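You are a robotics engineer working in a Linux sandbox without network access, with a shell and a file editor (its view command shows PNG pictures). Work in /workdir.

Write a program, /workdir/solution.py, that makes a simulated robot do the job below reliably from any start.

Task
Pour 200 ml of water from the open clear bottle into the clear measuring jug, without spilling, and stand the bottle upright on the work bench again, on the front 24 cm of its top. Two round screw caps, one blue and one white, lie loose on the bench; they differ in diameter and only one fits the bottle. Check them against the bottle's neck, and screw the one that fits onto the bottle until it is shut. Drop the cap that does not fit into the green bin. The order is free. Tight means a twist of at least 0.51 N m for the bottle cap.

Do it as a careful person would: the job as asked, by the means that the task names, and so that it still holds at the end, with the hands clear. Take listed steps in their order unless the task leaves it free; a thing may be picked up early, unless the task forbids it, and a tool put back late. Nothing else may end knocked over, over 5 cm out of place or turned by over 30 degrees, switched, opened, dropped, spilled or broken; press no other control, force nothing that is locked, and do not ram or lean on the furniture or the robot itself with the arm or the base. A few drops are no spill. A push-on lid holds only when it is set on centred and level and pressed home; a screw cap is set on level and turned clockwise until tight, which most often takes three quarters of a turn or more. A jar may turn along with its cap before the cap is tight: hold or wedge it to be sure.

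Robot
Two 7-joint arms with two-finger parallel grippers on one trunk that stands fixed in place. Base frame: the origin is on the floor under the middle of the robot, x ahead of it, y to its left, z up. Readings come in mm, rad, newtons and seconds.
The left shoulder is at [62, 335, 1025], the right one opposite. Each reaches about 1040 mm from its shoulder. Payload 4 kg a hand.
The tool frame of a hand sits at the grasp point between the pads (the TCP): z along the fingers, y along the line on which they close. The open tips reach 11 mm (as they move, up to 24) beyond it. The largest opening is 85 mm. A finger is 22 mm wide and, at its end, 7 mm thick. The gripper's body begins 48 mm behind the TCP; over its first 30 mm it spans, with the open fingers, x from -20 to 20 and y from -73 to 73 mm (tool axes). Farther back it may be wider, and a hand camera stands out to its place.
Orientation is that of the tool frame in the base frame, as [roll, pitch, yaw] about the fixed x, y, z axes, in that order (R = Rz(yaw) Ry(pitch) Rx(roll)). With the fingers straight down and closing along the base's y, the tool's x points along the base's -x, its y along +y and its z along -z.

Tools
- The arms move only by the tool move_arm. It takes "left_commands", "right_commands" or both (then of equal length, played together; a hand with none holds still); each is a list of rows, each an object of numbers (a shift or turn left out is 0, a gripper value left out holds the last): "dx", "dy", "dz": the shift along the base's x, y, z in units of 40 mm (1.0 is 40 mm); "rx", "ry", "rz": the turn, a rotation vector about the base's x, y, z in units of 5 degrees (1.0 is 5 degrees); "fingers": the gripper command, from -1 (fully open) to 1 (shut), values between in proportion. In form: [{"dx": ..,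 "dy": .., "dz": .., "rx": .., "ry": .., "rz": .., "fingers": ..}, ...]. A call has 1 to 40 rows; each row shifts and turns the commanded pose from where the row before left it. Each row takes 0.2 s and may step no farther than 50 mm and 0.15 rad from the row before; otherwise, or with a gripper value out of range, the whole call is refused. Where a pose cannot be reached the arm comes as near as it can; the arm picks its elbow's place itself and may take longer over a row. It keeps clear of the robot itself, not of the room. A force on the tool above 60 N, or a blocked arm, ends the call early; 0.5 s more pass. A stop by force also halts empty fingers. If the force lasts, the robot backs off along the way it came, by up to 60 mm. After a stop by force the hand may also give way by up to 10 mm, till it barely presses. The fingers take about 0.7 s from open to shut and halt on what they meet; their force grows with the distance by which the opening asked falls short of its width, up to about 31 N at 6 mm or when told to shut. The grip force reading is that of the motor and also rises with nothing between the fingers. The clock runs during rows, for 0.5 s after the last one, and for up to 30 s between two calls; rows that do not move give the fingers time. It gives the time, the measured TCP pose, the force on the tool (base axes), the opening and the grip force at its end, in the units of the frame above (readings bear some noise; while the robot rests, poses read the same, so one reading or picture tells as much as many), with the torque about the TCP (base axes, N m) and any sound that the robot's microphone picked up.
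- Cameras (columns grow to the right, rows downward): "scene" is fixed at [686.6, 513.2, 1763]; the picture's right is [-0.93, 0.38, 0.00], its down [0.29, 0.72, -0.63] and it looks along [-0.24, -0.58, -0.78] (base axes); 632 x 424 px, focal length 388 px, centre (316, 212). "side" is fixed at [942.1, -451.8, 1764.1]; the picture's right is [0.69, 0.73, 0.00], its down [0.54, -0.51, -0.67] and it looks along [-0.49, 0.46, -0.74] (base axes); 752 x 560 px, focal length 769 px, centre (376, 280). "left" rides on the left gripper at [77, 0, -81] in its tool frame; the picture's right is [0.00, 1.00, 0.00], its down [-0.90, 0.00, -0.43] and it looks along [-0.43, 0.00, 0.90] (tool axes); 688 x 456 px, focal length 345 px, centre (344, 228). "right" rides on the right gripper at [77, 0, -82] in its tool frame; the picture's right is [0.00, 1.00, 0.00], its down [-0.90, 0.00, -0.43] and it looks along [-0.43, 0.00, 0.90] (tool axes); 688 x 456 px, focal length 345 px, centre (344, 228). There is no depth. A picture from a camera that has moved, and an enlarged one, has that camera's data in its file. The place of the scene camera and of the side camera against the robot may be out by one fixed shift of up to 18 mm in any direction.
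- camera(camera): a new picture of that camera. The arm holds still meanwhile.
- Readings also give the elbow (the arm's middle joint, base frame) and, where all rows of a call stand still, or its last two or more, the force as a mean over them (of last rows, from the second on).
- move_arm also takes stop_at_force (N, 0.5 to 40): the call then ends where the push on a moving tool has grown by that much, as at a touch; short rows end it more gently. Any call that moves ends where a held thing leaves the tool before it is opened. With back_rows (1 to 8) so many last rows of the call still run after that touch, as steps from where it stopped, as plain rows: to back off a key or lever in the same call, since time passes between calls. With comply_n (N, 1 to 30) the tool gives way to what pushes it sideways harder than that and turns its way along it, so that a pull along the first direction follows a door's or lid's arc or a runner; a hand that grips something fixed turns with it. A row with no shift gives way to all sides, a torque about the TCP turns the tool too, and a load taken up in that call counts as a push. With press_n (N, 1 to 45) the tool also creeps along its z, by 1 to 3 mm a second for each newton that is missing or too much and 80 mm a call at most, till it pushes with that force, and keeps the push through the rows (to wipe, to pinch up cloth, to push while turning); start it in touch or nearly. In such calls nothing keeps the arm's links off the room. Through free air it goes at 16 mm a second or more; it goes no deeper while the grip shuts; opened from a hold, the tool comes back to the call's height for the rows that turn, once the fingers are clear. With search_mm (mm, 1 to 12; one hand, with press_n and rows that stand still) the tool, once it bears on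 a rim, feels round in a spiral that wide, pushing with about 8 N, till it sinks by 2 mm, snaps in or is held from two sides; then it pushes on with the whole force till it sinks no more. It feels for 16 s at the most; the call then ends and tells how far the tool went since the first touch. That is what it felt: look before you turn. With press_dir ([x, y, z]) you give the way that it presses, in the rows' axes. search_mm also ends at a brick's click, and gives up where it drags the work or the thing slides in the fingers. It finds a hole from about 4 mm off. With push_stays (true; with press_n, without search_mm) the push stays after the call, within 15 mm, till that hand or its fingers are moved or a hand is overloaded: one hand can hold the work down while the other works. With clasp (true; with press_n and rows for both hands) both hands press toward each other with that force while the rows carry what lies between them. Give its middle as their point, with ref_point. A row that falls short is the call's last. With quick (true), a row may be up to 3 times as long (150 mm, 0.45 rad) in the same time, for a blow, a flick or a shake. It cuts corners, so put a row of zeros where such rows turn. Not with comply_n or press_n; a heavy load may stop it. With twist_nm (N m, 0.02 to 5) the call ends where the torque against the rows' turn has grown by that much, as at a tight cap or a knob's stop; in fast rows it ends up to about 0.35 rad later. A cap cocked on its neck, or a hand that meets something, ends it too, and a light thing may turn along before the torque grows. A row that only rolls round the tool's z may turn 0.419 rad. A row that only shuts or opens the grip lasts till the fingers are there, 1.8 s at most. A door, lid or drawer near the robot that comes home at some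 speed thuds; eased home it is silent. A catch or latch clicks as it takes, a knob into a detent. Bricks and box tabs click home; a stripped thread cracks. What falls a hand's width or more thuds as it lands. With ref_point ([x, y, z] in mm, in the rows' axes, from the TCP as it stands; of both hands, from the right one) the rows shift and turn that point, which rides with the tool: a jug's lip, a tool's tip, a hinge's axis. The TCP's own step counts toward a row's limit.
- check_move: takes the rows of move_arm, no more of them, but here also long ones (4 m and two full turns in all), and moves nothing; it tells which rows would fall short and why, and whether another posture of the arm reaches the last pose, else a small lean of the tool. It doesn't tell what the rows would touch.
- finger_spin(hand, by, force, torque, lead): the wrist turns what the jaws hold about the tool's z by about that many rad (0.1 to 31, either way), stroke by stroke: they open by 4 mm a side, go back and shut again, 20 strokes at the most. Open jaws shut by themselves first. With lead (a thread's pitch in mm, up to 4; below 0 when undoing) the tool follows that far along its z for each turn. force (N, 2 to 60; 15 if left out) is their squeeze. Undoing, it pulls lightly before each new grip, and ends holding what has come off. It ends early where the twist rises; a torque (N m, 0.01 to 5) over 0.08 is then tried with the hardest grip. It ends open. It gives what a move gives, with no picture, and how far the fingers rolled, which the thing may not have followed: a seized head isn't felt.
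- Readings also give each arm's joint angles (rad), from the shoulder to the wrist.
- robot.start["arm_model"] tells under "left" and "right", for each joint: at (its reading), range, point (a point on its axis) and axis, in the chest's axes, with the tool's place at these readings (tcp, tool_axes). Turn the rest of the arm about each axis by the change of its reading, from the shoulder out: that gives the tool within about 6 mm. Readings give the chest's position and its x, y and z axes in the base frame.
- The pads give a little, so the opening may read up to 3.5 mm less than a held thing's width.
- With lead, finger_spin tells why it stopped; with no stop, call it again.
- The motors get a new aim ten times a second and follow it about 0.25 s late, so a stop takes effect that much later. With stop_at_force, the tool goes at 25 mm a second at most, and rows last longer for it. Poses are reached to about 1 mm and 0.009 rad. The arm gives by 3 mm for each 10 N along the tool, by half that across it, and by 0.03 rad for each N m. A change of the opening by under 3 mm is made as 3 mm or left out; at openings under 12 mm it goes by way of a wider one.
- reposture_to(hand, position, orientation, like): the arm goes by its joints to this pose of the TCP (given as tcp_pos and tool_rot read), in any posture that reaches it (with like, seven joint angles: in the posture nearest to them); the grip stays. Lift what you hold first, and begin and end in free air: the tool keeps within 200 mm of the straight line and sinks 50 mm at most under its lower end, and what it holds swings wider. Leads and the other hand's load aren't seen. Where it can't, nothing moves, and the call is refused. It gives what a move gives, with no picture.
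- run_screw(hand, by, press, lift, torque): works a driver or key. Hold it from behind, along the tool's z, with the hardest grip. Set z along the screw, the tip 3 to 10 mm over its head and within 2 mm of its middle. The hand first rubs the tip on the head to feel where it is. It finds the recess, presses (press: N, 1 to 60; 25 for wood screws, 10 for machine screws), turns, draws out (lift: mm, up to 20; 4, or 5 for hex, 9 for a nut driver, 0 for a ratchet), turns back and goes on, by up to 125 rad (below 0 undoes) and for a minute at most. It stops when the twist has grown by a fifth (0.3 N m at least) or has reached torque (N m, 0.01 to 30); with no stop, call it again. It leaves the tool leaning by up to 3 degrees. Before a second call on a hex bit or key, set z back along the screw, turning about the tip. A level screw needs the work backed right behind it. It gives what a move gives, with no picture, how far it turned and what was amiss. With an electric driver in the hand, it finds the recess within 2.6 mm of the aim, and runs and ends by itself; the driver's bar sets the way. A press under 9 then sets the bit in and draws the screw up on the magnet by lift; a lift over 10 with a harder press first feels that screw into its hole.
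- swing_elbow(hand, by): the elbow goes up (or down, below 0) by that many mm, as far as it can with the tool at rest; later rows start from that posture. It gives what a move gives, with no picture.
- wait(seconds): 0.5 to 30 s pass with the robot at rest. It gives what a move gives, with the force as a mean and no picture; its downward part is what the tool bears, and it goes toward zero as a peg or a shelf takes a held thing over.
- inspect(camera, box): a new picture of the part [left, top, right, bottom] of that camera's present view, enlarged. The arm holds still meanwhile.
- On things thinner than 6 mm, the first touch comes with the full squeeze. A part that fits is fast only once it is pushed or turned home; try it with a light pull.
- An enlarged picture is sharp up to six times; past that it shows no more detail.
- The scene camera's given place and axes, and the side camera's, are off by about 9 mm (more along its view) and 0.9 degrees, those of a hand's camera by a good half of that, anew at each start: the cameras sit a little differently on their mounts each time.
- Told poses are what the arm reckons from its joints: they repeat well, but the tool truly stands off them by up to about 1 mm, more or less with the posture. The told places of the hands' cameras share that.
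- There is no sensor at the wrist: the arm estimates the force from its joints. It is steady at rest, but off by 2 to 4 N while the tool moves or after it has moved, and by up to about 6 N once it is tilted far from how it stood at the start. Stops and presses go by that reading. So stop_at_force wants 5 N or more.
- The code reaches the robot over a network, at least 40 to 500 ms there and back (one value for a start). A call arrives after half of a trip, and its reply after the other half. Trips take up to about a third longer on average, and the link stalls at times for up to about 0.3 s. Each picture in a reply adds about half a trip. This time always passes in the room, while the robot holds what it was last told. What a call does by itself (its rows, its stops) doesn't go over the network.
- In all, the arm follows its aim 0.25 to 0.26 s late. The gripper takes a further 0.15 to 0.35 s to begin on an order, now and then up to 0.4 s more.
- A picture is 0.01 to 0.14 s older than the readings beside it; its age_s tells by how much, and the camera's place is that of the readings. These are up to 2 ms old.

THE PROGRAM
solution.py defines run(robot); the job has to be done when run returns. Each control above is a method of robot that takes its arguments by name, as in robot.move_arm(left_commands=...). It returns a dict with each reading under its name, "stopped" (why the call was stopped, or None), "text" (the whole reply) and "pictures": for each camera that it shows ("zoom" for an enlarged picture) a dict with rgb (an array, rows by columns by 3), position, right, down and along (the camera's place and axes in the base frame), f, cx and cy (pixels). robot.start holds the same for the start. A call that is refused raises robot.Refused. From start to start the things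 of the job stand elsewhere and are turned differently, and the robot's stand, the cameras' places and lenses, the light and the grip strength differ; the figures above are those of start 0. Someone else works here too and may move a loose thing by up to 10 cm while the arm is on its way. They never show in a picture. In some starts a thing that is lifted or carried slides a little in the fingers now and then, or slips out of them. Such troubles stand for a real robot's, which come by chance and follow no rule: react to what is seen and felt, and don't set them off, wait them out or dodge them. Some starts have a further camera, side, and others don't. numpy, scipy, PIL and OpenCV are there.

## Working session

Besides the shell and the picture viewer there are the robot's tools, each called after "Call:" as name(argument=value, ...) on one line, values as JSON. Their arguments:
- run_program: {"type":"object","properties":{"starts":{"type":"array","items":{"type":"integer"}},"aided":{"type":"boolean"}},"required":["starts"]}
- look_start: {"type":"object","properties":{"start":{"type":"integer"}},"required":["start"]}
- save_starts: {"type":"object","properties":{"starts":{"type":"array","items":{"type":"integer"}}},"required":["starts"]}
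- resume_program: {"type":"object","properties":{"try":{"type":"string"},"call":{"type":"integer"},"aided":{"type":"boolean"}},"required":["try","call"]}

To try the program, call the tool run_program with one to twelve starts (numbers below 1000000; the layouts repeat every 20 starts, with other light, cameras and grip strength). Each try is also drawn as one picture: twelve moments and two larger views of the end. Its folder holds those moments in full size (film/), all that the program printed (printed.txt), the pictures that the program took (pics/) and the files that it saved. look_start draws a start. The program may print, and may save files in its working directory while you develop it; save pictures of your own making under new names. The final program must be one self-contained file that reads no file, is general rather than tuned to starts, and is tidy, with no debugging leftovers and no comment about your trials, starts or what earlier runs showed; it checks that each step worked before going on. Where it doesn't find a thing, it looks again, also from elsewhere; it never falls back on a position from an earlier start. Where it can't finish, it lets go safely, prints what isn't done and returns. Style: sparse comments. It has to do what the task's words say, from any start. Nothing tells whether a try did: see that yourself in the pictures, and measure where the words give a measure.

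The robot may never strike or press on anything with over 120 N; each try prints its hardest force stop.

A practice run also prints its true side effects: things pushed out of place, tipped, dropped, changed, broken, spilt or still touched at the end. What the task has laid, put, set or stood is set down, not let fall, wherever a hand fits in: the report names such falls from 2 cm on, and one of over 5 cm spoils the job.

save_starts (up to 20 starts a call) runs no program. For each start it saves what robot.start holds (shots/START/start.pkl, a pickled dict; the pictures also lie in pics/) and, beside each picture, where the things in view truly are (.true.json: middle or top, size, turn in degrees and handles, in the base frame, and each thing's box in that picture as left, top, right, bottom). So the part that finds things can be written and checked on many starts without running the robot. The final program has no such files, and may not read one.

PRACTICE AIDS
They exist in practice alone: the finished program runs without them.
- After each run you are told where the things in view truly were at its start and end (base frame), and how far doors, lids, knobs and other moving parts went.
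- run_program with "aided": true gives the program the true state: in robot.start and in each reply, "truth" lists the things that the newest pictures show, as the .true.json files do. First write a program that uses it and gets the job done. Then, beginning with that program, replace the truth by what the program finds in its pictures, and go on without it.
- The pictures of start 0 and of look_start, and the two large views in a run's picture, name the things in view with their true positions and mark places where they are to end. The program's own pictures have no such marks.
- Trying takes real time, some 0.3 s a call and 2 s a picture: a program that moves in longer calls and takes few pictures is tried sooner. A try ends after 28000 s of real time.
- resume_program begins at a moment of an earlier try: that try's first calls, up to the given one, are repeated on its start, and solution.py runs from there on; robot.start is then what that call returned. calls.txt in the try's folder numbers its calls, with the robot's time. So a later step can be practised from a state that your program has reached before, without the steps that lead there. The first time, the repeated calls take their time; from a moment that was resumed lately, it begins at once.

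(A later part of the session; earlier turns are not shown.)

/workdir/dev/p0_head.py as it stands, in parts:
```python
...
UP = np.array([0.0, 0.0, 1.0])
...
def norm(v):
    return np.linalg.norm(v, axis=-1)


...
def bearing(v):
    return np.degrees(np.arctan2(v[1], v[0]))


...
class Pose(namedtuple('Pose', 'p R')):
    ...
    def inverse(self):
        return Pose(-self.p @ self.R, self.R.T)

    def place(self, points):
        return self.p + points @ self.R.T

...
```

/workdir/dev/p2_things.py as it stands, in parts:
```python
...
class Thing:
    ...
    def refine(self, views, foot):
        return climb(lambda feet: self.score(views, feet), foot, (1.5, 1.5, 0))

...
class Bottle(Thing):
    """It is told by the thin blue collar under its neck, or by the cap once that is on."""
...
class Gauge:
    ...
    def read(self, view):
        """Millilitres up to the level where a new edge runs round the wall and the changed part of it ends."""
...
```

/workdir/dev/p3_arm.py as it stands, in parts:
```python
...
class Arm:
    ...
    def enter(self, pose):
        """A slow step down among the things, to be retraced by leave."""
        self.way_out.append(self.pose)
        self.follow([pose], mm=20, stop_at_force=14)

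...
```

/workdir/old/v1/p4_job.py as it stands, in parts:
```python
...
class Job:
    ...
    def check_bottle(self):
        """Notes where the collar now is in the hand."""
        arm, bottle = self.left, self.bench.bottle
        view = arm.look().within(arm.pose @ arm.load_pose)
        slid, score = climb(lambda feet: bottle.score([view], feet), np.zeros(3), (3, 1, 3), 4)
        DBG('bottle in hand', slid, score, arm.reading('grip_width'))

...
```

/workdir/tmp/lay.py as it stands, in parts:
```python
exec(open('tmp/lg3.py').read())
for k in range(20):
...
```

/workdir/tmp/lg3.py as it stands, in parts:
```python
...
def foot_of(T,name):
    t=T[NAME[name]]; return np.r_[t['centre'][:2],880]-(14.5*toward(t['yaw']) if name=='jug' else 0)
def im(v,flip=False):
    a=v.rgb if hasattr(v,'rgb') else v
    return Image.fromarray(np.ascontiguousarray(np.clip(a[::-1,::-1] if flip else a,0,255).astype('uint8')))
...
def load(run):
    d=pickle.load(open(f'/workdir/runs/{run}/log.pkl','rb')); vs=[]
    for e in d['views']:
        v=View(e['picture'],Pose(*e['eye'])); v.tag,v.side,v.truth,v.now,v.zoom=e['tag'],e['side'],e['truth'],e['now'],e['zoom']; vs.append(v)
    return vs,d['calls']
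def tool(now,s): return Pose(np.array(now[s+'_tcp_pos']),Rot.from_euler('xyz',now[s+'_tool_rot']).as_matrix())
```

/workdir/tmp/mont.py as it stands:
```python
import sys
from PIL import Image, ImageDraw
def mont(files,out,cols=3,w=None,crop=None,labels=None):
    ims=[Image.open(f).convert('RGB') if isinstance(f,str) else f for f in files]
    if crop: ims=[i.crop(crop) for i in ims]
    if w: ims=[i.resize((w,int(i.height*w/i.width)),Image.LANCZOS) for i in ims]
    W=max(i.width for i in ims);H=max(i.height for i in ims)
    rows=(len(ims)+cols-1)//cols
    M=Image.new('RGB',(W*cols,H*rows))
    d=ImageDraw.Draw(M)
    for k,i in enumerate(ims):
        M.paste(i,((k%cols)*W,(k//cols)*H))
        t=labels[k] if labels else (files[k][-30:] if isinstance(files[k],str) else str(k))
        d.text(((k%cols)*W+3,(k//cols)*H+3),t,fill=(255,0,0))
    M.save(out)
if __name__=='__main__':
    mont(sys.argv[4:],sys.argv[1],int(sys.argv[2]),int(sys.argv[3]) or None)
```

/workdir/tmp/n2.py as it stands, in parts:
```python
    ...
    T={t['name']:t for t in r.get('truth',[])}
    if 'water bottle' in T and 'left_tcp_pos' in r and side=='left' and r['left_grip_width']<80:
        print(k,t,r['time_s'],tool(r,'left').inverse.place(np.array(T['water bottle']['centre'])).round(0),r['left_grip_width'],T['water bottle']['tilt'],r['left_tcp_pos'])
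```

Call:
run_program(starts=[0,1,2,3,5,7,10,11], aided=true)

```text
start 0: the program ran to its end; ended at 476 s after 284 calls; force stops 0; side effects: none; picture: runs/011_start0/film.png
truly, at the start (base frame, mm): water bottle middle [589.0, -1.0, 979.0], turned 41.0 degrees; measuring jug middle [587.0, -279.0, 952.0], turned -86.0 degrees; bench front edge top [500.0, -100.0, 880.0], turned 180.0 degrees; canister cap middle [480.0, -80.0, 888.0], turned 180.0 degrees; passed bin middle [657.0, 162.0, 910.0], turned 44.0 degrees; bottle cap middle [480.0, 120.0, 888.0], turned 180.0 degrees
truly, at the end (base frame, mm): water bottle middle [486.0, 299.0, 979.0], turned 31.0 degrees; measuring jug middle [587.0, -279.0, 952.0], turned -86.0 degrees; bench front edge top [500.0, -100.0, 880.0], turned 180.0 degrees; canister cap middle [658.0, 162.0, 892.0], turned 179.0 degrees; passed bin middle [657.0, 162.0, 910.0], turned 44.0 degrees; bottle cap middle [486.0, 299.0, 1073.0], turned -54.0 degrees; tester power switch middle [697.0, -390.0, 966.0], turned to 0.0 degrees (shut 0.0, open 90.0); green start button middle [695.0, -210.0, 961.0], slid to -0.0 (shut 0.0, open 4.0); rework bin middle [730.0, 335.0, 910.0], turned 180.0 degrees
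truly, parts that move: yellow read button slides from 0 (shut) to 4 (open) mm: -0 at the start, -0 to -0 on the way, -0 at the end; green start button slides from 0 (shut) to 4 (open) mm: -0 at the start, -0 to -0 on the way, -0 at the end; tester power switch turns from 0 (shut) to 90 (open) degrees: 0 at the start, 0 to 0 on the way, 0 at the end; tester lid turns from 0 (shut) to 100 (open) degrees: 100 at the start, 100 to 100 on the way, 100 at the end; test probes slides from 0 (shut) to 3 (open) mm: -0 at the start, -0 to -0 on the way, -0 at the end
The collar of the neck is 41 mm wide: the blue cap (41 mm) fits, the white cap (48 mm) does not.
Trouble: the bottle is not seen where it was.
Poured 203 ml.
The job is done.

start 1: the program ran to its end; ended at 612 s after 352 calls; force stops 0; side effects: none; picture: runs/011_start1/film.png
truly, at the start (base frame, mm): water bottle middle [642.0, -76.0, 979.0], turned 180.0 degrees; measuring jug middle [614.0, -323.0, 952.0], turned 165.0 degrees; bench front edge top [550.0, -150.0, 880.0], turned 180.0 degrees; canister cap middle [530.0, -130.0, 888.0], turned 180.0 degrees; passed bin middle [780.0, 150.0, 910.0], turned 180.0 degrees; bottle cap middle [530.0, 70.0, 888.0], turned 180.0 degrees
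truly, at the end (base frame, mm): water bottle middle [539.0, 257.0, 979.0], turned 120.0 degrees; measuring jug middle [614.0, -323.0, 952.0], turned 165.0 degrees; bench front edge top [550.0, -150.0, 880.0], turned 180.0 degrees; canister cap middle [801.0, 149.0, 892.0], turned 107.0 degrees; passed bin middle [780.0, 150.0, 910.0], turned 180.0 degrees; bottle cap middle [539.0, 257.0, 1073.0], turned 1.0 degrees; tester power switch middle [747.0, -440.0, 966.0], turned to 0.0 degrees (shut 0.0, open 90.0); green start button middle [745.0, -260.0, 961.0], slid to -0.0 (shut 0.0, open 4.0)
truly, parts that move: yellow read button slides from 0 (shut) to 4 (open) mm: -0 at the start, -0 to -0 on the way, -0 at the end; green start button slides from 0 (shut) to 4 (open) mm: -0 at the start, -0 to -0 on the way, -0 at the end; tester power switch turns from 0 (shut) to 90 (open) degrees: 0 at the start, 0 to 0 on the way, 0 at the end; tester lid turns from 0 (shut) to 100 (open) degrees: 100 at the start, 100 to 100 on the way, 100 at the end
The collar of the neck is 42 mm wide: the blue cap (41 mm) fits, the white cap (48 mm) does not.
Poured 201 ml.
Trouble: the cap does not go over the neck.
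The job is done.

start 2: the program ran to its end; ended at 392 s after 230 calls; force stops 0; side effects: none; picture: runs/011_start2/film.png
truly, at the start (base frame, mm): water bottle middle [585.0, 54.0, 979.0], turned 40.0 degrees; measuring jug middle [558.0, -213.0, 952.0], turned 11.0 degrees; bench front edge top [500.0, -100.0, 880.0], turned 180.0 degrees; canister cap middle [480.0, -80.0, 888.0], turned 180.0 degrees; passed bin middle [730.0, 200.0, 910.0], turned 180.0 degrees; bottle cap middle [480.0, 120.0, 888.0], turned 180.0 degrees; green start button middle [695.0, -210.0, 961.0], slid to -0.0 (shut 0.0, open 4.0)
truly, at the end (base frame, mm): water bottle middle [485.0, 306.0, 979.0], turned 30.0 degrees; measuring jug middle [558.0, -213.0, 952.0], turned 11.0 degrees; bench front edge top [500.0, -100.0, 880.0], turned 180.0 degrees; canister cap middle [735.0, 197.0, 892.0], turned 152.0 degrees; passed bin middle [730.0, 200.0, 910.0], turned 180.0 degrees; bottle cap middle [485.0, 306.0, 1073.0], turned -53.0 degrees; tester power switch middle [697.0, -390.0, 966.0], turned to 0.0 degrees (shut 0.0, open 90.0); green start button middle [695.0, -210.0, 961.0], slid to -0.0 (shut 0.0, open 4.0); test probes middle [842.0, -297.0, 960.0], slid to -0.0 (shut 0.0, open 3.0); rework bin middle [730.0, 335.0, 910.0], turned 180.0 degrees
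truly, parts that move: green start button slides from 0 (shut) to 4 (open) mm: -0 at the start, -0 to -0 on the way, -0 at the end; yellow read button slides from 0 (shut) to 4 (open) mm: -0 at the start, -0 to -0 on the way, -0 at the end; tester power switch turns from 0 (shut) to 90 (open) degrees: 0 at the start, 0 to 0 on the way, 0 at the end; tester lid turns from 0 (shut) to 100 (open) degrees: 100 at the start, 100 to 100 on the way, 100 at the end; test probes slides from 0 (shut) to 3 (open) mm: -0 at the start, -0 to -0 on the way, -0 at the end
The collar of the neck is 42 mm wide: the blue cap (41 mm) fits, the white cap (48 mm) does not.
Poured 204 ml.
The job is done.

start 3: the program ran to its end; ended at 391 s after 226 calls; force stops 0; side effects: none; picture: runs/011_start3/film.png
truly, at the start (base frame, mm): water bottle middle [492.0, 12.0, 979.0], turned 112.0 degrees; measuring jug middle [540.0, -243.0, 952.0], turned 63.0 degrees; bench front edge top [500.0, -100.0, 880.0], turned 180.0 degrees; canister cap middle [480.0, -80.0, 888.0], turned 180.0 degrees; passed bin middle [680.0, 139.0, 910.0], turned -153.0 degrees; bottle cap middle [480.0, 120.0, 888.0], turned 180.0 degrees; green start button middle [695.0, -210.0, 961.0], slid to -0.0 (shut 0.0, open 4.0)
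truly, at the end (base frame, mm): water bottle middle [485.0, 300.0, 979.0], turned 110.0 degrees; measuring jug middle [540.0, -243.0, 952.0], turned 63.0 degrees; bench front edge top [500.0, -100.0, 880.0], turned 180.0 degrees; canister cap middle [657.0, 129.0, 892.0], turned 178.0 degrees; passed bin middle [680.0, 139.0, 910.0], turned -153.0 degrees; bottle cap middle [485.0, 300.0, 1074.0], turned -51.0 degrees; tester power switch middle [697.0, -390.0, 966.0], turned to 0.0 degrees (shut 0.0, open 90.0); rework bin middle [730.0, 335.0, 910.0], turned 180.0 degrees; test probes middle [842.0, -297.0, 960.0], slid to -0.0 (shut 0.0, open 3.0)
truly, parts that move: green start button slides from 0 (shut) to 4 (open) mm: -0 at the start, -0 to -0 on the way, -0 at the end; yellow read button slides from 0 (shut) to 4 (open) mm: -0 at the start, -0 to -0 on the way, -0 at the end; tester power switch turns from 0 (shut) to 90 (open) degrees: 0 at the start, 0 to 0 on the way, 0 at the end; test probes slides from 0 (shut) to 3 (open) mm: -0 at the start, -0 to -0 on the way, -0 at the end; tester lid turns from 0 (shut) to 100 (open) degrees: 100 at the start, 100 to 100 on the way, 100 at the end
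The collar of the neck is 42 mm wide: the blue cap (41 mm) fits, the white cap (47 mm) does not.
Poured 208 ml.
The job is done.

start 5: the program ran to its end; ended at 381 s after 230 calls; force stops 0; side effects: none; picture: runs/011_start5/film.png
truly, at the start (base frame, mm): water bottle middle [600.0, -8.0, 979.0], turned -122.0 degrees; measuring jug middle [589.0, -228.0, 952.0], turned 88.0 degrees; bench front edge top [500.0, -50.0, 880.0], turned 180.0 degrees; canister cap middle [480.0, -30.0, 888.0], turned 180.0 degrees; passed bin middle [731.0, 215.0, 910.0], turned -150.0 degrees; bottle cap middle [480.0, 170.0, 888.0], turned 180.0 degrees; green start button middle [695.0, -160.0, 961.0], slid to -0.0 (shut 0.0, open 4.0)
truly, at the end (base frame, mm): water bottle middle [487.0, 341.0, 979.0], turned 177.0 degrees; measuring jug middle [589.0, -228.0, 952.0], turned 88.0 degrees; bench front edge top [500.0, -50.0, 880.0], turned 180.0 degrees; canister cap middle [732.0, 212.0, 892.0], turned 165.0 degrees; passed bin middle [731.0, 215.0, 910.0], turned -150.0 degrees; bottle cap middle [487.0, 341.0, 1073.0], turned -56.0 degrees; tester power switch middle [697.0, -340.0, 966.0], turned to 0.0 degrees (shut 0.0, open 90.0); green start button middle [695.0, -160.0, 961.0], slid to -0.0 (shut 0.0, open 4.0); rework bin middle [730.0, 385.0, 910.0], turned 180.0 degrees
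truly, parts that move: green start button slides from 0 (shut) to 4 (open) mm: -0 at the start, -0 to -0 on the way, -0 at the end; yellow read button slides from 0 (shut) to 4 (open) mm: -0 at the start, -0 to -0 on the way, -0 at the end; tester power switch turns from 0 (shut) to 90 (open) degrees: 0 at the start, 0 to 0 on the way, 0 at the end; tester lid turns from 0 (shut) to 100 (open) degrees: 100 at the start, 100 to 100 on the way, 100 at the end; test probes slides from 0 (shut) to 3 (open) mm: -0 at the start, -0 to -0 on the way, -0 at the end
The collar of the neck is 41 mm wide: the blue cap (41 mm) fits, the white cap (48 mm) does not.
Poured 200 ml.
The job is done.

start 7: the program ran to its end; ended at 559 s after 354 calls; force stops 0; side effects: none; picture: runs/011_start7/film.png
truly, at the start (base frame, mm): water bottle middle [603.0, 61.0, 979.0], turned -133.0 degrees; measuring jug middle [545.0, -200.0, 952.0], turned 180.0 degrees; bench front edge top [500.0, -100.0, 880.0], turned 180.0 degrees; canister cap middle [480.0, -80.0, 888.0], turned 180.0 degrees; passed bin middle [730.0, 200.0, 910.0], turned 180.0 degrees; bottle cap middle [480.0, 120.0, 888.0], turned 180.0 degrees; green start button middle [695.0, -210.0, 961.0], slid to -0.0 (shut 0.0, open 4.0)
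truly, at the end (base frame, mm): water bottle middle [486.0, 302.0, 979.0], turned -160.0 degrees; measuring jug middle [568.0, -119.0, 952.0], turned 176.0 degrees; bench front edge top [500.0, -100.0, 880.0], turned 180.0 degrees; canister cap middle [760.0, 194.0, 892.0], turned -31.0 degrees; passed bin middle [730.0, 200.0, 910.0], turned 180.0 degrees; bottle cap middle [486.0, 302.0, 1074.0], turned -47.0 degrees; tester power switch middle [697.0, -390.0, 966.0], turned to 0.0 degrees (shut 0.0, open 90.0); green start button middle [695.0, -210.0, 961.0], slid to -0.0 (shut 0.0, open 4.0); rework bin middle [730.0, 335.0, 910.0], turned 180.0 degrees; test probes middle [842.0, -297.0, 960.0], slid to -0.0 (shut 0.0, open 3.0)
truly, parts that move: green start button slides from 0 (shut) to 4 (open) mm: -0 at the start, -0 to -0 on the way, -0 at the end; yellow read button slides from 0 (shut) to 4 (open) mm: -0 at the start, -0 to -0 on the way, -0 at the end; tester power switch turns from 0 (shut) to 90 (open) degrees: 0 at the start, 0 to 0 on the way, 0 at the end; tester lid turns from 0 (shut) to 100 (open) degrees: 100 at the start, 100 to 100 on the way, 100 at the end; test probes slides from 0 (shut) to 3 (open) mm: -0 at the start, -0 to -0 on the way, -0 at the end
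The collar of the neck is 43 mm wide: the blue cap (41 mm) fits, the white cap (48 mm) does not.
Trouble: the bottle is not seen where it was.
Trouble: the jug is not seen where it was.
Poured 203 ml.
The job is done.

start 10: the program ran to its end; ended at 403 s after 238 calls; force stops 0; side effects: none; picture: runs/011_start10/film.png
truly, at the start (base frame, mm): water bottle middle [524.0, -120.0, 979.0], turned 114.0 degrees; measuring jug middle [512.0, -298.0, 952.0], turned -149.0 degrees; bench front edge top [450.0, -150.0, 880.0], turned -180.0 degrees; canister cap middle [430.0, -130.0, 888.0], turned -180.0 degrees; passed bin middle [649.0, 117.0, 910.0], turned -147.0 degrees; bottle cap middle [430.0, 70.0, 888.0], turned -180.0 degrees; green start button middle [645.0, -260.0, 961.0], slid to -0.0 (shut 0.0, open 4.0)
truly, at the end (base frame, mm): water bottle middle [437.0, 261.0, 979.0], turned 62.0 degrees; measuring jug middle [512.0, -298.0, 952.0], turned -148.0 degrees; bench front edge top [450.0, -150.0, 880.0], turned -180.0 degrees; canister cap middle [649.0, 116.0, 892.0], turned -179.0 degrees; passed bin middle [649.0, 117.0, 910.0], turned -147.0 degrees; bottle cap middle [437.0, 261.0, 1073.0], turned -50.0 degrees; tester power switch middle [647.0, -440.0, 966.0], turned to 0.0 degrees (shut 0.0, open 90.0); green start button middle [645.0, -260.0, 961.0], slid to -0.0 (shut 0.0, open 4.0); rework bin middle [680.0, 285.0, 910.0], turned -180.0 degrees; circuit board middle [680.0, 510.0, 889.0], turned -98.0 degrees
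truly, parts that move: green start button slides from 0 (shut) to 4 (open) mm: -0 at the start, -0 to -0 on the way, -0 at the end; yellow read button slides from 0 (shut) to 4 (open) mm: -0 at the start, -0 to -0 on the way, -0 at the end; tester power switch turns from 0 (shut) to 90 (open) degrees: 0 at the start, 0 to 0 on the way, 0 at the end; test probes slides from 0 (shut) to 3 (open) mm: -0 at the start, -0 to -0 on the way, -0 at the end; tester lid turns from 0 (shut) to 100 (open) degrees: 100 at the start, 100 to 100 on the way, 100 at the end
The collar of the neck is 41 mm wide: the blue cap (41 mm) fits, the white cap (48 mm) does not.
Poured 206 ml.
The job is done.

start 11: the program ran to its end; ended at 433 s after 234 calls; force stops 0; side effects: none; picture: runs/011_start11/film.png
truly, at the start (base frame, mm): water bottle middle [564.0, -97.0, 979.0], turned 173.0 degrees; measuring jug middle [562.0, -393.0, 952.0], turned 131.0 degrees; bench front edge top [500.0, -150.0, 880.0], turned 180.0 degrees; canister cap middle [480.0, -130.0, 888.0], turned 180.0 degrees; passed bin middle [730.0, 150.0, 910.0], turned 180.0 degrees; bottle cap middle [480.0, 70.0, 888.0], turned 180.0 degrees
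truly, at the end (base frame, mm): water bottle middle [488.0, 259.0, 979.0], turned 163.0 degrees; measuring jug middle [562.0, -393.0, 952.0], turned 131.0 degrees; bench front edge top [500.0, -150.0, 880.0], turned 180.0 degrees; canister cap middle [757.0, 148.0, 892.0], turned 152.0 degrees; passed bin middle [730.0, 150.0, 910.0], turned 180.0 degrees; bottle cap middle [488.0, 259.0, 1073.0], turned -52.0 degrees; tester power switch middle [697.0, -440.0, 966.0], turned to 0.0 degrees (shut 0.0, open 90.0); green start button middle [695.0, -260.0, 961.0], slid to -0.0 (shut 0.0, open 4.0); test probes middle [842.0, -347.0, 960.0], slid to -0.0 (shut 0.0, open 3.0)
truly, parts that move: yellow read button slides from 0 (shut) to 4 (open) mm: -0 at the start, -0 to -0 on the way, -0 at the end; green start button slides from 0 (shut) to 4 (open) mm: -0 at the start, -0 to -0 on the way, -0 at the end; tester power switch turns from 0 (shut) to 90 (open) degrees: 0 at the start, 0 to 0 on the way, 0 at the end; test probes slides from 0 (shut) to 3 (open) mm: -0 at the start, -0 to -0 on the way, -0 at the end; tester lid turns from 0 (shut) to 100 (open) degrees: 100 at the start, 100 to 100 on the way, 100 at the end
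The collar of the neck is 41 mm wide: the blue cap (41 mm) fits, the white cap (48 mm) does not.
Poured 204 ml.
The job is done.
```

```bash
cd /workdir; for k in 0 1 2 3 5 7 10 11; do echo == $k; grep -v " pour [0-9]" runs/011_start$k/notes.txt | cut -c1-210 | sed 's/the twist at the wrist rose to the torque asked for/TW/; s/array//g'; done
```

```text
== 0
38.5 #40 survey 879.44 376.0 bottle [-0.1 -0.1] jug [-0.1  0.5] green bin [-1.9 -0.9] blue cap [-0.8 -0.2] white cap [-0.6 -0.1] 274 45.0 [20.6, 23.9]
72.6 #44 MISSED attempt/pour/face_jug/approach bottle 1.0 0.15795153 err [-0.1 -0.1] view 10
72.6 #44 TROUBLE pour the bottle is not seen where it was
125.6 #94 surveyed [] [([588.7,  -1.5, 879.4]), ([ 585.9, -264. ,  879.4]), ([657.2, 161.3, 879.4]), ([479.4, 119.8, 879.4]), ([479.4, -80.1, 879.4])]
192.3 #125 bottle lifted 69.6
203.3 #133 gauge [ 586.1 -263.3  879.9] 0.58
227.2 #166 still 203.31
234.6 #170 bottle carried 69.1
250.6 #174 touch [485.7 299.3 879.6]
323.1 #214 neck [484.9 299.  879.4] [ 2.8  0.5 25.4]
328.3 #216 seat True [  1.1  -0.3 198.1]
333.2 #222 neck [485.2 299.  879.4] [ 1.3  0.5 24.7]
339.0 #224 seat True [  0.8  -0.5 189.5]
341.4 #227 cap on neck 0.88 [-1.3 -0.6  0. ] [ -0.3   0.1 205.3] [-1. -1.  0.] tcp [ -0.2  -0.9 214.3]
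362.1 #234 cap on neck 0.89 [ 0.2 -1.1  0. ] [  1.1  -0.4 205. ] [-1.2 -0.7  0. ] tcp [  0.5  -1.1 214.3]
394.1 #236 spin TW 4.43 4 [ -0.1  -0.3 211.1] 61.6
407.3 #237 spin TW 0.02 2 [  0.4  -0.4 211.5] 61.6
408.4 #239 cap on neck 0.67 [1.3 0.  0. ] [  0.5  -0.  202.3] [-1.  -0.1  0. ] tcp [  0.4  -0.4 211.5]
475.8 #284 real 1362 cpu 58 MB 445 {'camera': 79, 'finger_spin': 91, 'check_move': 57, 'inspect': 99, 'reposture_to': 52, 'move_arm': 779, 'wait': 109}
== 1
39.8 #40 survey 879.96 427.0 bottle [0.9 0.8] jug [ 0.1 -0.2] green bin [-1.8 -1.1] blue cap [0.1 0.3] white cap [0.1 0.1] 164 180.0 [20.6, 23.9]
125.9 #71 bottle lifted 69.2
137.3 #79 gauge [ 628.6 -326.3  879.9] 0.5
162.5 #112 still 200.94
170.3 #116 bottle carried 69.2
185.1 #120 touch [538.9 259.7 880. ]
254.3 #160 neck [537.8 259.3 880. ] [ 0.3  0.4 25.8]
259.7 #162 seat True [ -0.3   0.6 197.6]
264.6 #168 neck [538.2 259.3 880. ] [-0.   0.4 25.9]
269.9 #170 seat True [  1.7   0.3 197.6]
275.0 #176 neck [537.6 259.3 880. ] [ 0.5  0.4 25.3]
280.3 #178 seat True [  0.7   1.9 198.3]
285.2 #184 neck [537.8 259.  880. ] [-0.6  0.4 25.4]
290.5 #186 seat True [ -1.    1.4 197.9]
295.5 #192 neck [538.1 259.5 880. ] [ 0.1  0.4 25.2]
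300.8 #194 seat True [ -1.5  -0.7 198.2]
305.8 #200 neck [537.8 259.1 880. ] [ 0.3  0.4 24.3]
311.0 #202 seat True [  1.   -1.8 199. ]
312.7 #203 TROUBLE shut_bottle the cap does not go over the neck
327.7 #209 touch [536.9 100.1 881.2]
398.9 #265 surveyed [] [([538.3, 259.7, 880. ]), ([ 627.4, -326.8,  880. ]), ([778.9, 149.3, 880. ]), ([536.3, 100.5, 880. ]), ([ 529.7, -129.7,  880. ])]
465.1 #290 neck [538.3 259.5 880. ] [ 0.7 -0.3 26.7]
471.1 #292 seat True [  0.6  -0.4 188.1]
473.6 #295 cap on neck 0.92 [ 0.2 -1.1  0. ] [  1.2  -0.4 205.7] [-0.3 -1.2  0. ] tcp [  0.1  -0.8 214.9]
495.7 #302 cap on neck 0.92 [-0.9 -1.1  0. ] [ -0.1  -0.6 204.7] [-0.8 -0.6  0. ] tcp [ -0.7  -0.3 214.6]
527.5 #304 spin TW 4.61 4 [  0.4  -0.2 211.1] 61.2
539.8 #305 spin TW 0.04 2 [  0.6  -0.8 211.9] 61.2
540.9 #307 cap on neck 0.7 [ 2.4 -0.2  0. ] [  1.3  -0.2 202.4] [-0.7 -0.1  0. ] tcp [  0.6  -0.8 212. ]
611.9 #352 real 1626 cpu 65 MB 445 {'finger_spin': 90, 'move_arm': 942, 'inspect': 108, 'wait': 129, 'reposture_to': 79, 'check_move': 77, 'camera': 91}
== 2
37.4 #40 survey 879.49 377.0 bottle [ 1.1 -0.4] jug [ 0.4 -0.6] green bin [ 1.3 -0.6] blue cap [ 0.6 -0.4] white cap [ 0.2 -0.3] 12 180.0 [20.6, 23.8]
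119.9 #71 bottle lifted 68.9
130.8 #79 gauge [ 544.4 -216.   880.2] 0.55
157.9 #120 still 203.83
165.7 #124 bottle carried 68.9
179.4 #128 touch [487.5 299.4 894.2]
249.5 #168 neck [486.3 304.4 879.5] [-0.9  0.4 26.1]
255.3 #170 seat True [ -0.8  -0.  188.2]
257.8 #173 cap on neck 0.86 [-1.1  1.1  0. ] [ -0.1   1.7 205.1] [-0.8 -1.3  0. ] tcp [ -0.4   0.7 214.3]
278.2 #180 cap on neck 0.85 [-0.7 -0.7  0. ] [ -0.2  -0.1 204.5] [-0.8 -0.7  0. ] tcp [ -0.3  -0.9 214.3]
309.5 #182 spin TW 4.43 4 [  1.4   0.4 209.9] 61.7
322.6 #183 spin TW 0.02 2 [  1.4  -0.1 210.3] 61.7
323.7 #185 cap on neck 0.68 [ 1.7 -0.2  0. ] [  0.6   0.1 202.1] [-0.9 -0.6  0. ] tcp [  1.4  -0.1 210.3]
391.7 #230 real 1256 cpu 39 MB 445 {'reposture_to': 43, 'move_arm': 736, 'check_move': 39, 'finger_spin': 100, 'inspect': 120, 'wait': 82, 'camera': 58}
== 3
39.0 #40 survey 879.47 376.0 bottle [-0.8 -0.5] jug [0.3 0.9] green bin [0.5 1.6] blue cap [-0.4  0.4] white cap [-0.2  0.9] 62 26.57 [20.6, 23.7]
121.5 #71 bottle lifted 70.8
132.8 #79 gauge [ 535.1 -255.1  879.8] 0.48
159.0 #116 still 207.64
166.9 #120 bottle carried 70.4
181.1 #124 touch [485.8 299.2 880.7]
249.8 #164 neck [484.7 301.1 879.5] [ 1.  -0.2 24.6]
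255.5 #166 seat True [ -0.   -0.2 189.9]
258.1 #169 cap on neck 0.91 [-1.9 -0.7  0. ] [ -0.8  -0.  205.6] [-0.6 -0.9  0. ] tcp [ -0.8  -0.7 214.4]
278.4 #176 cap on neck 0.88 [ 0.6 -1.3  0. ] [  1.6  -0.4 205.8] [-1.  -0.2  0. ] tcp [ -0.   -0.7 214.4]
310.3 #178 spin TW 4.43 4 [  0.   -1.  211.1] 61.6
323.5 #179 spin TW 0.02 2 [  1.   -1.5 211.2] 61.2
324.6 #181 cap on neck 0.73 [ 0.9 -1.1  0. ] [ -0.2  -1.1 202.2] [-0.4 -0.5  0. ] tcp [  1.1  -1.5 211.1]
391.4 #226 real 1177 cpu 39 MB 445 {'finger_spin': 90, 'move_arm': 693, 'check_move': 37, 'inspect': 94, 'camera': 56, 'wait': 83, 'reposture_to': 44}
== 5
35.4 #40 survey 878.64 377.0 bottle [1.2 0.1] jug [0.4 0.1] green bin [1.9 0.2] blue cap [0.4 0.8] white cap [0.  0.6] 88 30.26 [20.6, 24.0]
117.5 #71 bottle lifted 68.8
127.3 #79 gauge [ 589.7 -241.7  880.1] 0.62
151.9 #120 still 199.83
159.4 #124 bottle carried 68.8
173.7 #128 touch [487.6 338.3 877.8]
243.4 #168 neck [486.1 340.9 878.6] [-0.3 -0.2 23.9]
249.1 #170 seat True [  1.1   1.  189.8]
251.3 #173 cap on neck 0.91 [-0.6  0.6  0. ] [  0.8   1.9 206.5] [-0.4 -1.1  0. ] tcp [ -0.1   1.1 213.9]
271.3 #180 cap on neck 0.92 [-1.5 -1.1  0. ] [ -0.3  -0.  206.3] [-0.7 -1.   0. ] tcp [ -0.9  -1.2 214. ]
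302.5 #182 spin TW 4.43 4 [  0.4  -0.7 210.1] 61.7
315.3 #183 spin TW 0.02 2 [  0.1  -1.  210.7] 61.1
316.3 #185 cap on neck 0.81 [ 0.9 -1.3  0. ] [  0.2  -1.4 202.8] [-0.9  0.   0. ] tcp [  0.1  -1.  210.7]
381.3 #230 real 1167 cpu 38 MB 445 {'inspect': 85, 'check_move': 32, 'finger_spin': 85, 'reposture_to': 50, 'wait': 86, 'move_arm': 703, 'camera': 51}
== 7
35.8 #40 survey 879.81 376.0 bottle [-0.6 -2.3] jug [0.4 0.3] green bin [-1.5 -2.6] blue cap [-0.9 -1.3] white cap [-1.3 -0.8] 180 178.0 [20.6, 24.0]
69.7 #44 MISSED attempt/pour/face_jug/approach bottle 1.0 0.108814955 err [-0.6 -2.3] view 10
69.7 #44 TROUBLE pour the bottle is not seen where it was
118.8 #94 surveyed [] [([602.6,  58.9, 879.8]), ([ 559.7, -199.7,  879.8]), ([730.3, 197. , 879.8]), ([479.2, 118.5, 879.8]), ([479.1, -80.8, 879.8])]
162.1 #110 MISSED attempt/pour/take_bottle/approach jug 0.84 -0.0 err [-22.2 -79.4] view 23
162.1 #110 TROUBLE pour the jug is not seen where it was
226.2 #164 surveyed [] [([602.6,  58.7, 879.8]), ([ 581.6, -120.4,  879.8]), ([730.9, 196.6, 879.8]), ([479.4, 118.5, 879.8]), ([479.1, -80.6, 879.8])]
291.4 #195 bottle lifted 70.8
301.2 #203 gauge [ 583.1 -118.9  879.8] 0.53
326.6 #244 still 203.31
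334.3 #248 bottle carried 70.8
347.3 #252 touch [487.  298.2 880. ]
416.2 #292 neck [486.  299.4 879.8] [ 1.5 -0.1 25.1]
421.9 #294 seat True [ -0.6   1.  189.4]
424.1 #297 cap on neck 0.85 [-1.3  0.8  0. ] [ -0.7   1.4 205.2] [-0.9 -1.5  0. ] tcp [ -1.2  -1.2 214.4]
444.2 #304 cap on neck 0.89 [-0.4 -0.7  0. ] [ -0.1  -0.2 204.5] [-1.  -0.8  0. ] tcp [ -0.5  -2.6 214.4]
475.7 #306 spin TW 4.43 4 [ -0.1  -0.7 211.3] 61.2
488.8 #307 spin TW 0.02 2 [ -0.3  -0.5 211.8] 61.2
489.9 #309 cap on neck 0.6 [1.7 1.1 0. ] [  0.8   0.2 202. ] [-0.4 -0.6  0. ] tcp [ -0.4  -0.5 211.8]
559.2 #354 real 1374 cpu 74 MB 445 {'move_arm': 722, 'camera': 93, 'inspect': 75, 'check_move': 74, 'reposture_to': 91, 'finger_spin': 92, 'wait': 108}
== 10
35.4 #40 survey 879.19 326.0 bottle [-0.1  0.2] jug [-0.   1.3] green bin [-0.9 -0.8] blue cap [-0.6 -0.4] white cap [0.8 0.7] 212 33.69 [20.6, 23.9]
120.9 #71 bottle lifted 69.8
131.9 #79 gauge [ 523.7 -288.4  879.5] 0.51
157.7 #120 still 206.09
165.4 #124 bottle carried 69.8
179.4 #128 touch [436.2 259.9 879.4]
250.7 #168 neck [434.3 262.4 879.2] [ 2.5  0.2 24. ]
255.7 #170 seat True [  1.    0.6 199.5]
260.9 #176 neck [434.1 262.4 879.2] [ 1.5  0.2 24.8]
266.5 #178 seat True [  1.7   0.3 189.4]
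268.8 #181 cap on neck 0.88 [-0.2 -1.5  0. ] [  1.6  -0.8 206.2] [-0.5 -1.2  0. ] tcp [  0.3  -0.4 214.2]
290.2 #188 cap on neck 0.91 [ 0.6 -0.2  0. ] [  1.4   0.1 204.9] [-1.1 -0.1  0. ] tcp [ -1.3   0.4 214.1]
321.8 #190 spin TW 4.43 4 [  0.   -0.7 211. ] 61.1
334.9 #191 spin TW 0.02 2 [  0.8  -0.9 211.7] 61.1
336.0 #193 cap on neck 0.72 [ 1.5 -0.7  0. ] [  0.8  -0.7 202.7] [-0.7  0.   0. ] tcp [  0.8  -0.9 211.7]
402.9 #238 real 1265 cpu 43 MB 445 {'move_arm': 761, 'inspect': 109, 'check_move': 33, 'camera': 51, 'wait': 75, 'finger_spin': 104, 'reposture_to': 48}
== 11
44.2 #40 survey 879.84 377.0 bottle [0.  0.6] jug [0.6 1.3] green bin [ 0.1 -0.4] blue cap [-0.6 -0.4] white cap [-0.2  0.6] 132 180.0 [20.6, 23.8]
132.9 #71 bottle lifted 71.0
145.4 #79 gauge [ 572.8 -402.8  880.3] 0.66
175.3 #116 still 203.7
183.6 #120 bottle carried 71.0
199.4 #124 touch [487.5 259.8 880. ]
271.7 #164 neck [486.6 259.5 879.8] [ 0.6 -0.2 26.1]
277.0 #166 seat True [  0.5   0.3 198.2]
282.3 #172 neck [486.6 260.1 879.8] [ 1.1 -0.2 25.1]
288.2 #174 seat True [  2.    0.8 189.6]
290.9 #177 cap on neck 0.87 [ 1.3 -0.4  0. ] [  1.6   0.  204.5] [-0.9 -1.2  0. ] tcp [  1.5  -0.4 214.8]
313.1 #184 cap on neck 0.84 [-0.4 -0.2  0. ] [ -0.3  -0.1 203.9] [-1.  -0.5  0. ] tcp [ -0.2  -0.4 214.8]
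345.2 #186 spin TW 4.43 4 [  0.2  -0.4 210.1] 61.1
357.6 #187 spin TW 0.02 2 [  0.6  -0.4 210.5] 61.1
358.8 #189 cap on neck 0.52 [2.6 1.3 0. ] [  0.3  -0.  201.3] [-0.4 -0.5  0. ] tcp [  0.6  -0.4 210.5]
433.4 #234 real 1271 cpu 41 MB 445 {'move_arm': 725, 'inspect': 125, 'camera': 60, 'reposture_to': 49, 'check_move': 39, 'wait': 82, 'finger_spin': 106}
```

```bash
cd /workdir; for k in 0 1 2 3 5 7 10 11; do echo "$k: $(grep ' pour [0-9]' runs/011_start$k/notes.txt | awk '{printf "%s/%s ", $4, $5}')"; done; grep ' pour [0-9]' runs/011_start3/notes.txt
```

```text
0: 68.0/7 70.0/6 72.0/6 74.0/7 76.0/9 78.0/0 80.0/36 82.0/71 84.0/105 85.04/138 85.44/162 85.46/177 85.46/185 85.53/193 85.56/196 
1: 68.0/3 70.0/3 72.0/6 74.0/6 76.0/5 78.0/6 80.0/0 82.0/29 84.0/58 86.0/97 87.37/130 87.91/155 88.07/175 88.07/188 88.07/201 
2: 68.0/8 70.0/4 72.0/5 74.0/4 76.0/4 78.0/4 80.0/8 82.0/7 84.0/0 86.0/33 88.0/55 90.0/107 90.69/135 90.89/156 91.0/170 91.04/181 91.1/189 91.12/193 91.22/196 
3: 68.0/4 70.0/4 72.0/4 74.0/4 76.0/5 78.0/5 80.0/2 82.0/0 84.0/5 86.0/32 88.0/0 90.0/80 91.67/143 91.67/165 91.67/183 91.67/192 91.67/199 
5: 68.0/5 70.0/5 72.0/5 74.0/10 76.0/4 78.0/5 80.0/4 82.0/3 84.0/12 86.0/46 88.0/72 89.43/104 90.08/133 90.16/153 90.18/171 90.18/180 90.18/191 90.18/193 90.19/196 
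7: 68.0/7 70.0/7 72.0/8 74.0/8 76.0/8 78.0/7 80.0/10 82.0/8 84.0/0 86.0/43 88.0/78 89.36/115 89.83/141 89.96/160 90.02/171 90.08/178 90.23/184 90.35/192 90.37/197 
10: 68.0/4 70.0/2 72.0/2 74.0/5 76.0/5 78.0/5 80.0/6 82.0/21 84.0/45 86.0/82 87.48/112 88.16/138 88.3/157 88.38/172 88.41/181 88.43/187 88.52/189 88.67/195 88.72/201 
11: 68.0/3 70.0/4 72.0/3 74.0/2 76.0/2 78.0/2 80.0/4 82.0/4 84.0/0 86.0/43 88.0/72 90.0/111 91.13/142 91.49/167 91.56/181 91.6/190 91.63/200 
134.3 #81 pour 68.0 4 26 134.3
135.6 #83 pour 70.0 4 45 135.6
136.9 #85 pour 72.0 4 57 136.9
138.3 #87 pour 74.0 4 63 138.3
139.6 #89 pour 76.0 5 69 139.6
140.9 #91 pour 78.0 5 72 140.9
142.2 #93 pour 80.0 2 75 142.2
143.5 #95 pour 82.0 0 76 143.5
144.8 #97 pour 84.0 5 77 144.8
146.1 #99 pour 86.0 32 78 146.1
147.4 #101 pour 88.0 0 78 147.4
148.7 #103 pour 90.0 80 79 148.7
150.0 #105 pour 91.67 143 74 150.0
151.1 #107 pour 91.67 165 52 151.1
152.2 #109 pour 91.67 183 36 152.2
153.3 #111 pour 91.67 192 25 153.3
154.4 #113 pour 91.67 199 17 154.4
```

```bash
cd /workdir; cat > tmp/q.py <<'E'
exec(open('tmp/lg3.py').read())
for k in (0,1,2,3,5,7,10,11):
    d=pickle.load(open(f'runs/011_start{k}/log.pkl','rb')); print('==',k)
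    for i,c in enumerate(d['calls']):
        r=c[4]; T={t['name']:t for t in r.get('truth',[])}
        if c[0]=='move_arm' and c[3].get('stop_at_force')==8 and 'seat' in c[2]:
            P=tool(r,'left'); cap,b=T.get('bottle cap'),T.get('water bottle')
            if cap and b: print(i,'cap-bottle',np.subtract(cap['centre'],b['centre'])+[0,0,91],'tilt',cap['tilt'],b['tilt'],'bottle',b['centre'][:2],'inhand',P.inverse.place(np.array(cap['centre'])),'F',r['left_ft_force'],'head',round(bearing(P.R[:,1])+90),'lean',np.degrees(np.arccos(-P.R[2,2])).round(1))
        if c[1]=='left' and 'left_tcp_pos' in r and 65<r['left_grip_width']<73 and 'water bottle' in T and k in (2,3) and (i%6==0 or 'stand' in c[2]):
            P=tool(r,'left'); b=T['water bottle']; print(i,c[2][-20:],'bottle in hand',P.inverse.place(np.array(b['centre'])),b['tilt'],r['left_grip_width'])
E
python3 tmp/q.py
```

```text
== 0
215 cap-bottle [ -1.  -2. 198.] tilt 1 0 bottle [486.0, 300.0] inhand [ 1.63  0.29 17.01] F [-0.2, -0.2, -0.2] head 40 lean 0.6
223 cap-bottle [  1.   0. 189.] tilt 0 0 bottle [485.0, 299.0] inhand [ 1.53  0.06 16.68] F [-1.1, -0.1, 1.1] head 40 lean 0.7
== 1
161 cap-bottle [ -2.   1. 198.] tilt 0 0 bottle [539.0, 259.0] inhand [-0.11  0.09 17.3 ] F [-0.8, -0.5, 1.8] head 36 lean 0.2
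169 cap-bottle [  2.   1. 198.] tilt 0 0 bottle [538.0, 259.0] inhand [ 0.23  0.18 17.5 ] F [0.1, 0.6, 1.1] head 36 lean 0.3
177 cap-bottle [ -1.   2. 198.] tilt 0 0 bottle [539.0, 259.0] inhand [ 0.1   0.43 17.5 ] F [-1.0, -1.2, 1.4] head 36 lean 0.5
185 cap-bottle [ -2.   2. 198.] tilt 0 0 bottle [539.0, 259.0] inhand [-0.08  0.04 17.3 ] F [0.3, -1.7, 1.5] head 36 lean 0.3
193 cap-bottle [ -3.   0. 198.] tilt 0 0 bottle [539.0, 259.0] inhand [-0.21 -0.17 17.4 ] F [-0.8, -0.2, 0.2] head 36 lean 0.5
201 cap-bottle [  0.  -1. 198.] tilt 0 0 bottle [539.0, 259.0] inhand [ 0.86 -0.06 17.3 ] F [-0.6, -1.2, 1.7] head 36 lean 0.5
291 cap-bottle [  0.   0. 188.] tilt 0 0 bottle [539.0, 259.0] inhand [ 0.79 -0.16 18.8 ] F [-0.2, 1.2, 0.3] head 36 lean 0.1
== 2
66 mpt/pour/take_bottle bottle in hand [-6.82 -0.42 -1.88] 0 68.9
72 ttempt/pour/over_jug bottle in hand [-6.01  0.36 -1.9 ] 0 68.9
120 attempt/pour bottle in hand [-10.22  -0.05  -7.04] 60 68.9
122 attempt/stand_bottle bottle in hand [-9.9  -0.47 -6.71] 3 68.9
125 tand_bottle/set_down bottle in hand [-16.08  -0.28  -6.73] 3 68.9
126 tand_bottle/set_down bottle in hand [-21.87  -0.22  -6.97] 3 68.9
127 tand_bottle/set_down bottle in hand [-21.74  -0.38  -7.81] 3 68.9
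128 tand_bottle/set_down bottle in hand [-20.97  -0.16  -7.03] 3 68.9
169 cap-bottle [  0.  -1. 189.] tilt 0 0 bottle [486.0, 306.0] inhand [-0.07  0.2  16.8 ] F [0.7, 2.5, 1.2] head 40 lean 0.4
== 3
66 mpt/pour/take_bottle bottle in hand [-6.45  0.11 -0.25] 0 70.8
72 ttempt/pour/over_jug bottle in hand [-7.31  0.11 -1.06] 0 70.4
114 tempt/pour/run_water bottle in hand [-7.13 -0.36 -0.88] 84 70.4
118 attempt/stand_bottle bottle in hand [-8.15  0.01 -0.65] 0 70.4
121 tand_bottle/set_down bottle in hand [-7.35 -0.15 -0.76] 1 69.9
122 tand_bottle/set_down bottle in hand [-8.07  0.04 -0.26] 1 69.9
123 tand_bottle/set_down bottle in hand [-7.74 -0.64 -0.65] 0 69.9
124 tand_bottle/set_down bottle in hand [-7.04 -0.02 -0.72] 0 69.9
165 cap-bottle [  1.   0. 189.] tilt 0 0 bottle [484.0, 301.0] inhand [ 1.33  0.08 16.9 ] F [-1.0, 1.1, -1.2] head 40 lean 0.3
== 5
169 cap-bottle [ -1.   0. 189.] tilt 0 0 bottle [488.0, 342.0] inhand [-0.32 -0.32 15.4 ] F [-0.9, 0.0, -0.6] head 46 lean 0.6
== 7
293 cap-bottle [  0.   0. 189.] tilt 0 0 bottle [485.0, 301.0] inhand [ 1.58 -0.86 17.31] F [0.2, 1.4, 1.5] head 40 lean 0.5
== 10
169 cap-bottle [ -2.  -1. 198.] tilt 0 0 bottle [435.0, 263.0] inhand [ 0.02 -0.31 16.7 ] F [0.5, 0.6, 0.5] head 34 lean 0.6
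177 cap-bottle [  0.   0. 189.] tilt 0 0 bottle [435.0, 262.0] inhand [ 0.41  0.31 16.3 ] F [-0.3, -0.7, 0.1] head 34 lean 0.4
== 11
165 cap-bottle [ -1.  -1. 198.] tilt 0 0 bottle [487.0, 260.0] inhand [-0.76 -0.25 18.1 ] F [-0.4, -2.1, 2.7] head 35 lean 0.2
173 cap-bottle [  0.   0. 189.] tilt 0 0 bottle [488.0, 260.0] inhand [ 0.13  0.18 17.6 ] F [-0.9, 0.6, 2.9] head 35 lean 0.2
```

```bash
cd /workdir; cat > tmp/q.py <<'E'
exec(open('tmp/lg3.py').read())
ims=[];lab=[]
for k in (0,1,2,3,5,7,10,11):
    vs,calls=load(f'011_start{k}')
    z=[v for v in vs if v.zoom]; ims.append(im(z[-1],True)); lab.append(str(k))
    out=[]
    for i,v in enumerate(vs):
        if 'take_bottle/approach' in v.tag or v.tag.endswith('stand_bottle') and v.now['left_grip_width']>80:
            b=Bottle('bottle'); f=foot_of(v.truth,'bottle'); p,s=b.refine([v],f); d=v.eye.p-f-180.5*UP
            out.append(f"{np.degrees(np.arctan2(d[2],norm(d[:2]))):.0f}deg {norm(d):.0f}mm s{s:.2f} e{(p-f)[:2].round(1)}")
    print(k,' | '.join(out))
    del vs
mont(ims,'tmp/m1.png',3,w=560,labels=lab)
E
python3 tmp/q.py
```

```text
0 46deg 245mm s0.65 e[-1.  -0.9] | 32deg 201mm s0.46 e[-1.3 -1.7] | 12deg 175mm s0.45 e[ 0.2 -1.7] | 13deg 125mm s0.47 e[ 0.8 -2.9] | 13deg 166mm s0.34 e[ 1.5 -3.4]
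1 46deg 233mm s0.64 e[ 0.6 -0.6] | 31deg 190mm s0.55 e[1.1 0.6] | 10deg 166mm s0.39 e[0.4 0.2] | 10deg 115mm s0.41 e[ 6.1 -1.9] | 9deg 158mm s0.35 e[ 1.7 -5.3]
2 46deg 240mm s0.70 e[-0.8 -1.7] | 31deg 196mm s0.50 e[ 0.4 -2.2] | 11deg 171mm s0.45 e[ 1.9 -4.6] | 12deg 119mm s0.46 e[ 1.7 -5.3] | 16deg 161mm s0.46 e[ 1.3 -3.4]
3 45deg 228mm s0.68 e[ 0.  -0.8] | 30deg 184mm s0.59 e[-0.4 -0.9] | 8deg 160mm s0.43 e[ 0.8 -0.2] | 7deg 110mm s0.42 e[0.6 0.4] | 9deg 151mm s0.37 e[-0.2 -0.9]
5 50deg 214mm s0.69 e[ 1.5 -0.6] | 35deg 164mm s0.52 e[ 1.5 -1.9] | 9deg 138mm s0.42 e[ 0.6 -1.5] | 9deg 100mm s0.41 e[ 2.4 -0.6] | 9deg 152mm s0.37 e[-1.1  1.5]
7 49deg 223mm s0.70 e[ 1.1 -2.3] | 49deg 223mm s0.70 e[ 1.  -2.1] | 34deg 176mm s0.56 e[ 1.5 -2.1] | 10deg 147mm s0.42 e[ 3.4 -6.5] | 10deg 111mm s0.39 e[ 1.2 -4.6] | 10deg 164mm s0.36 e[ 0.6 -7. ]
10 45deg 241mm s0.53 e[0.7 1.1] | 31deg 196mm s0.62 e[ 1.4 -0.2] | 11deg 171mm s0.45 e[ 5.3 -2.3] | 11deg 119mm s0.45 e[ 4.5 -1.3] | 10deg 160mm s0.33 e[-0.5 -5. ]
11 46deg 237mm s0.56 e[0. 0.] | 32deg 193mm s0.59 e[ 0.2 -0.2] | 11deg 167mm s0.44 e[ 0.3 -0.3] | 11deg 117mm s0.43 e[ 2.  -2.3] | 11deg 158mm s0.33 e[-0.2 -2.9]
```

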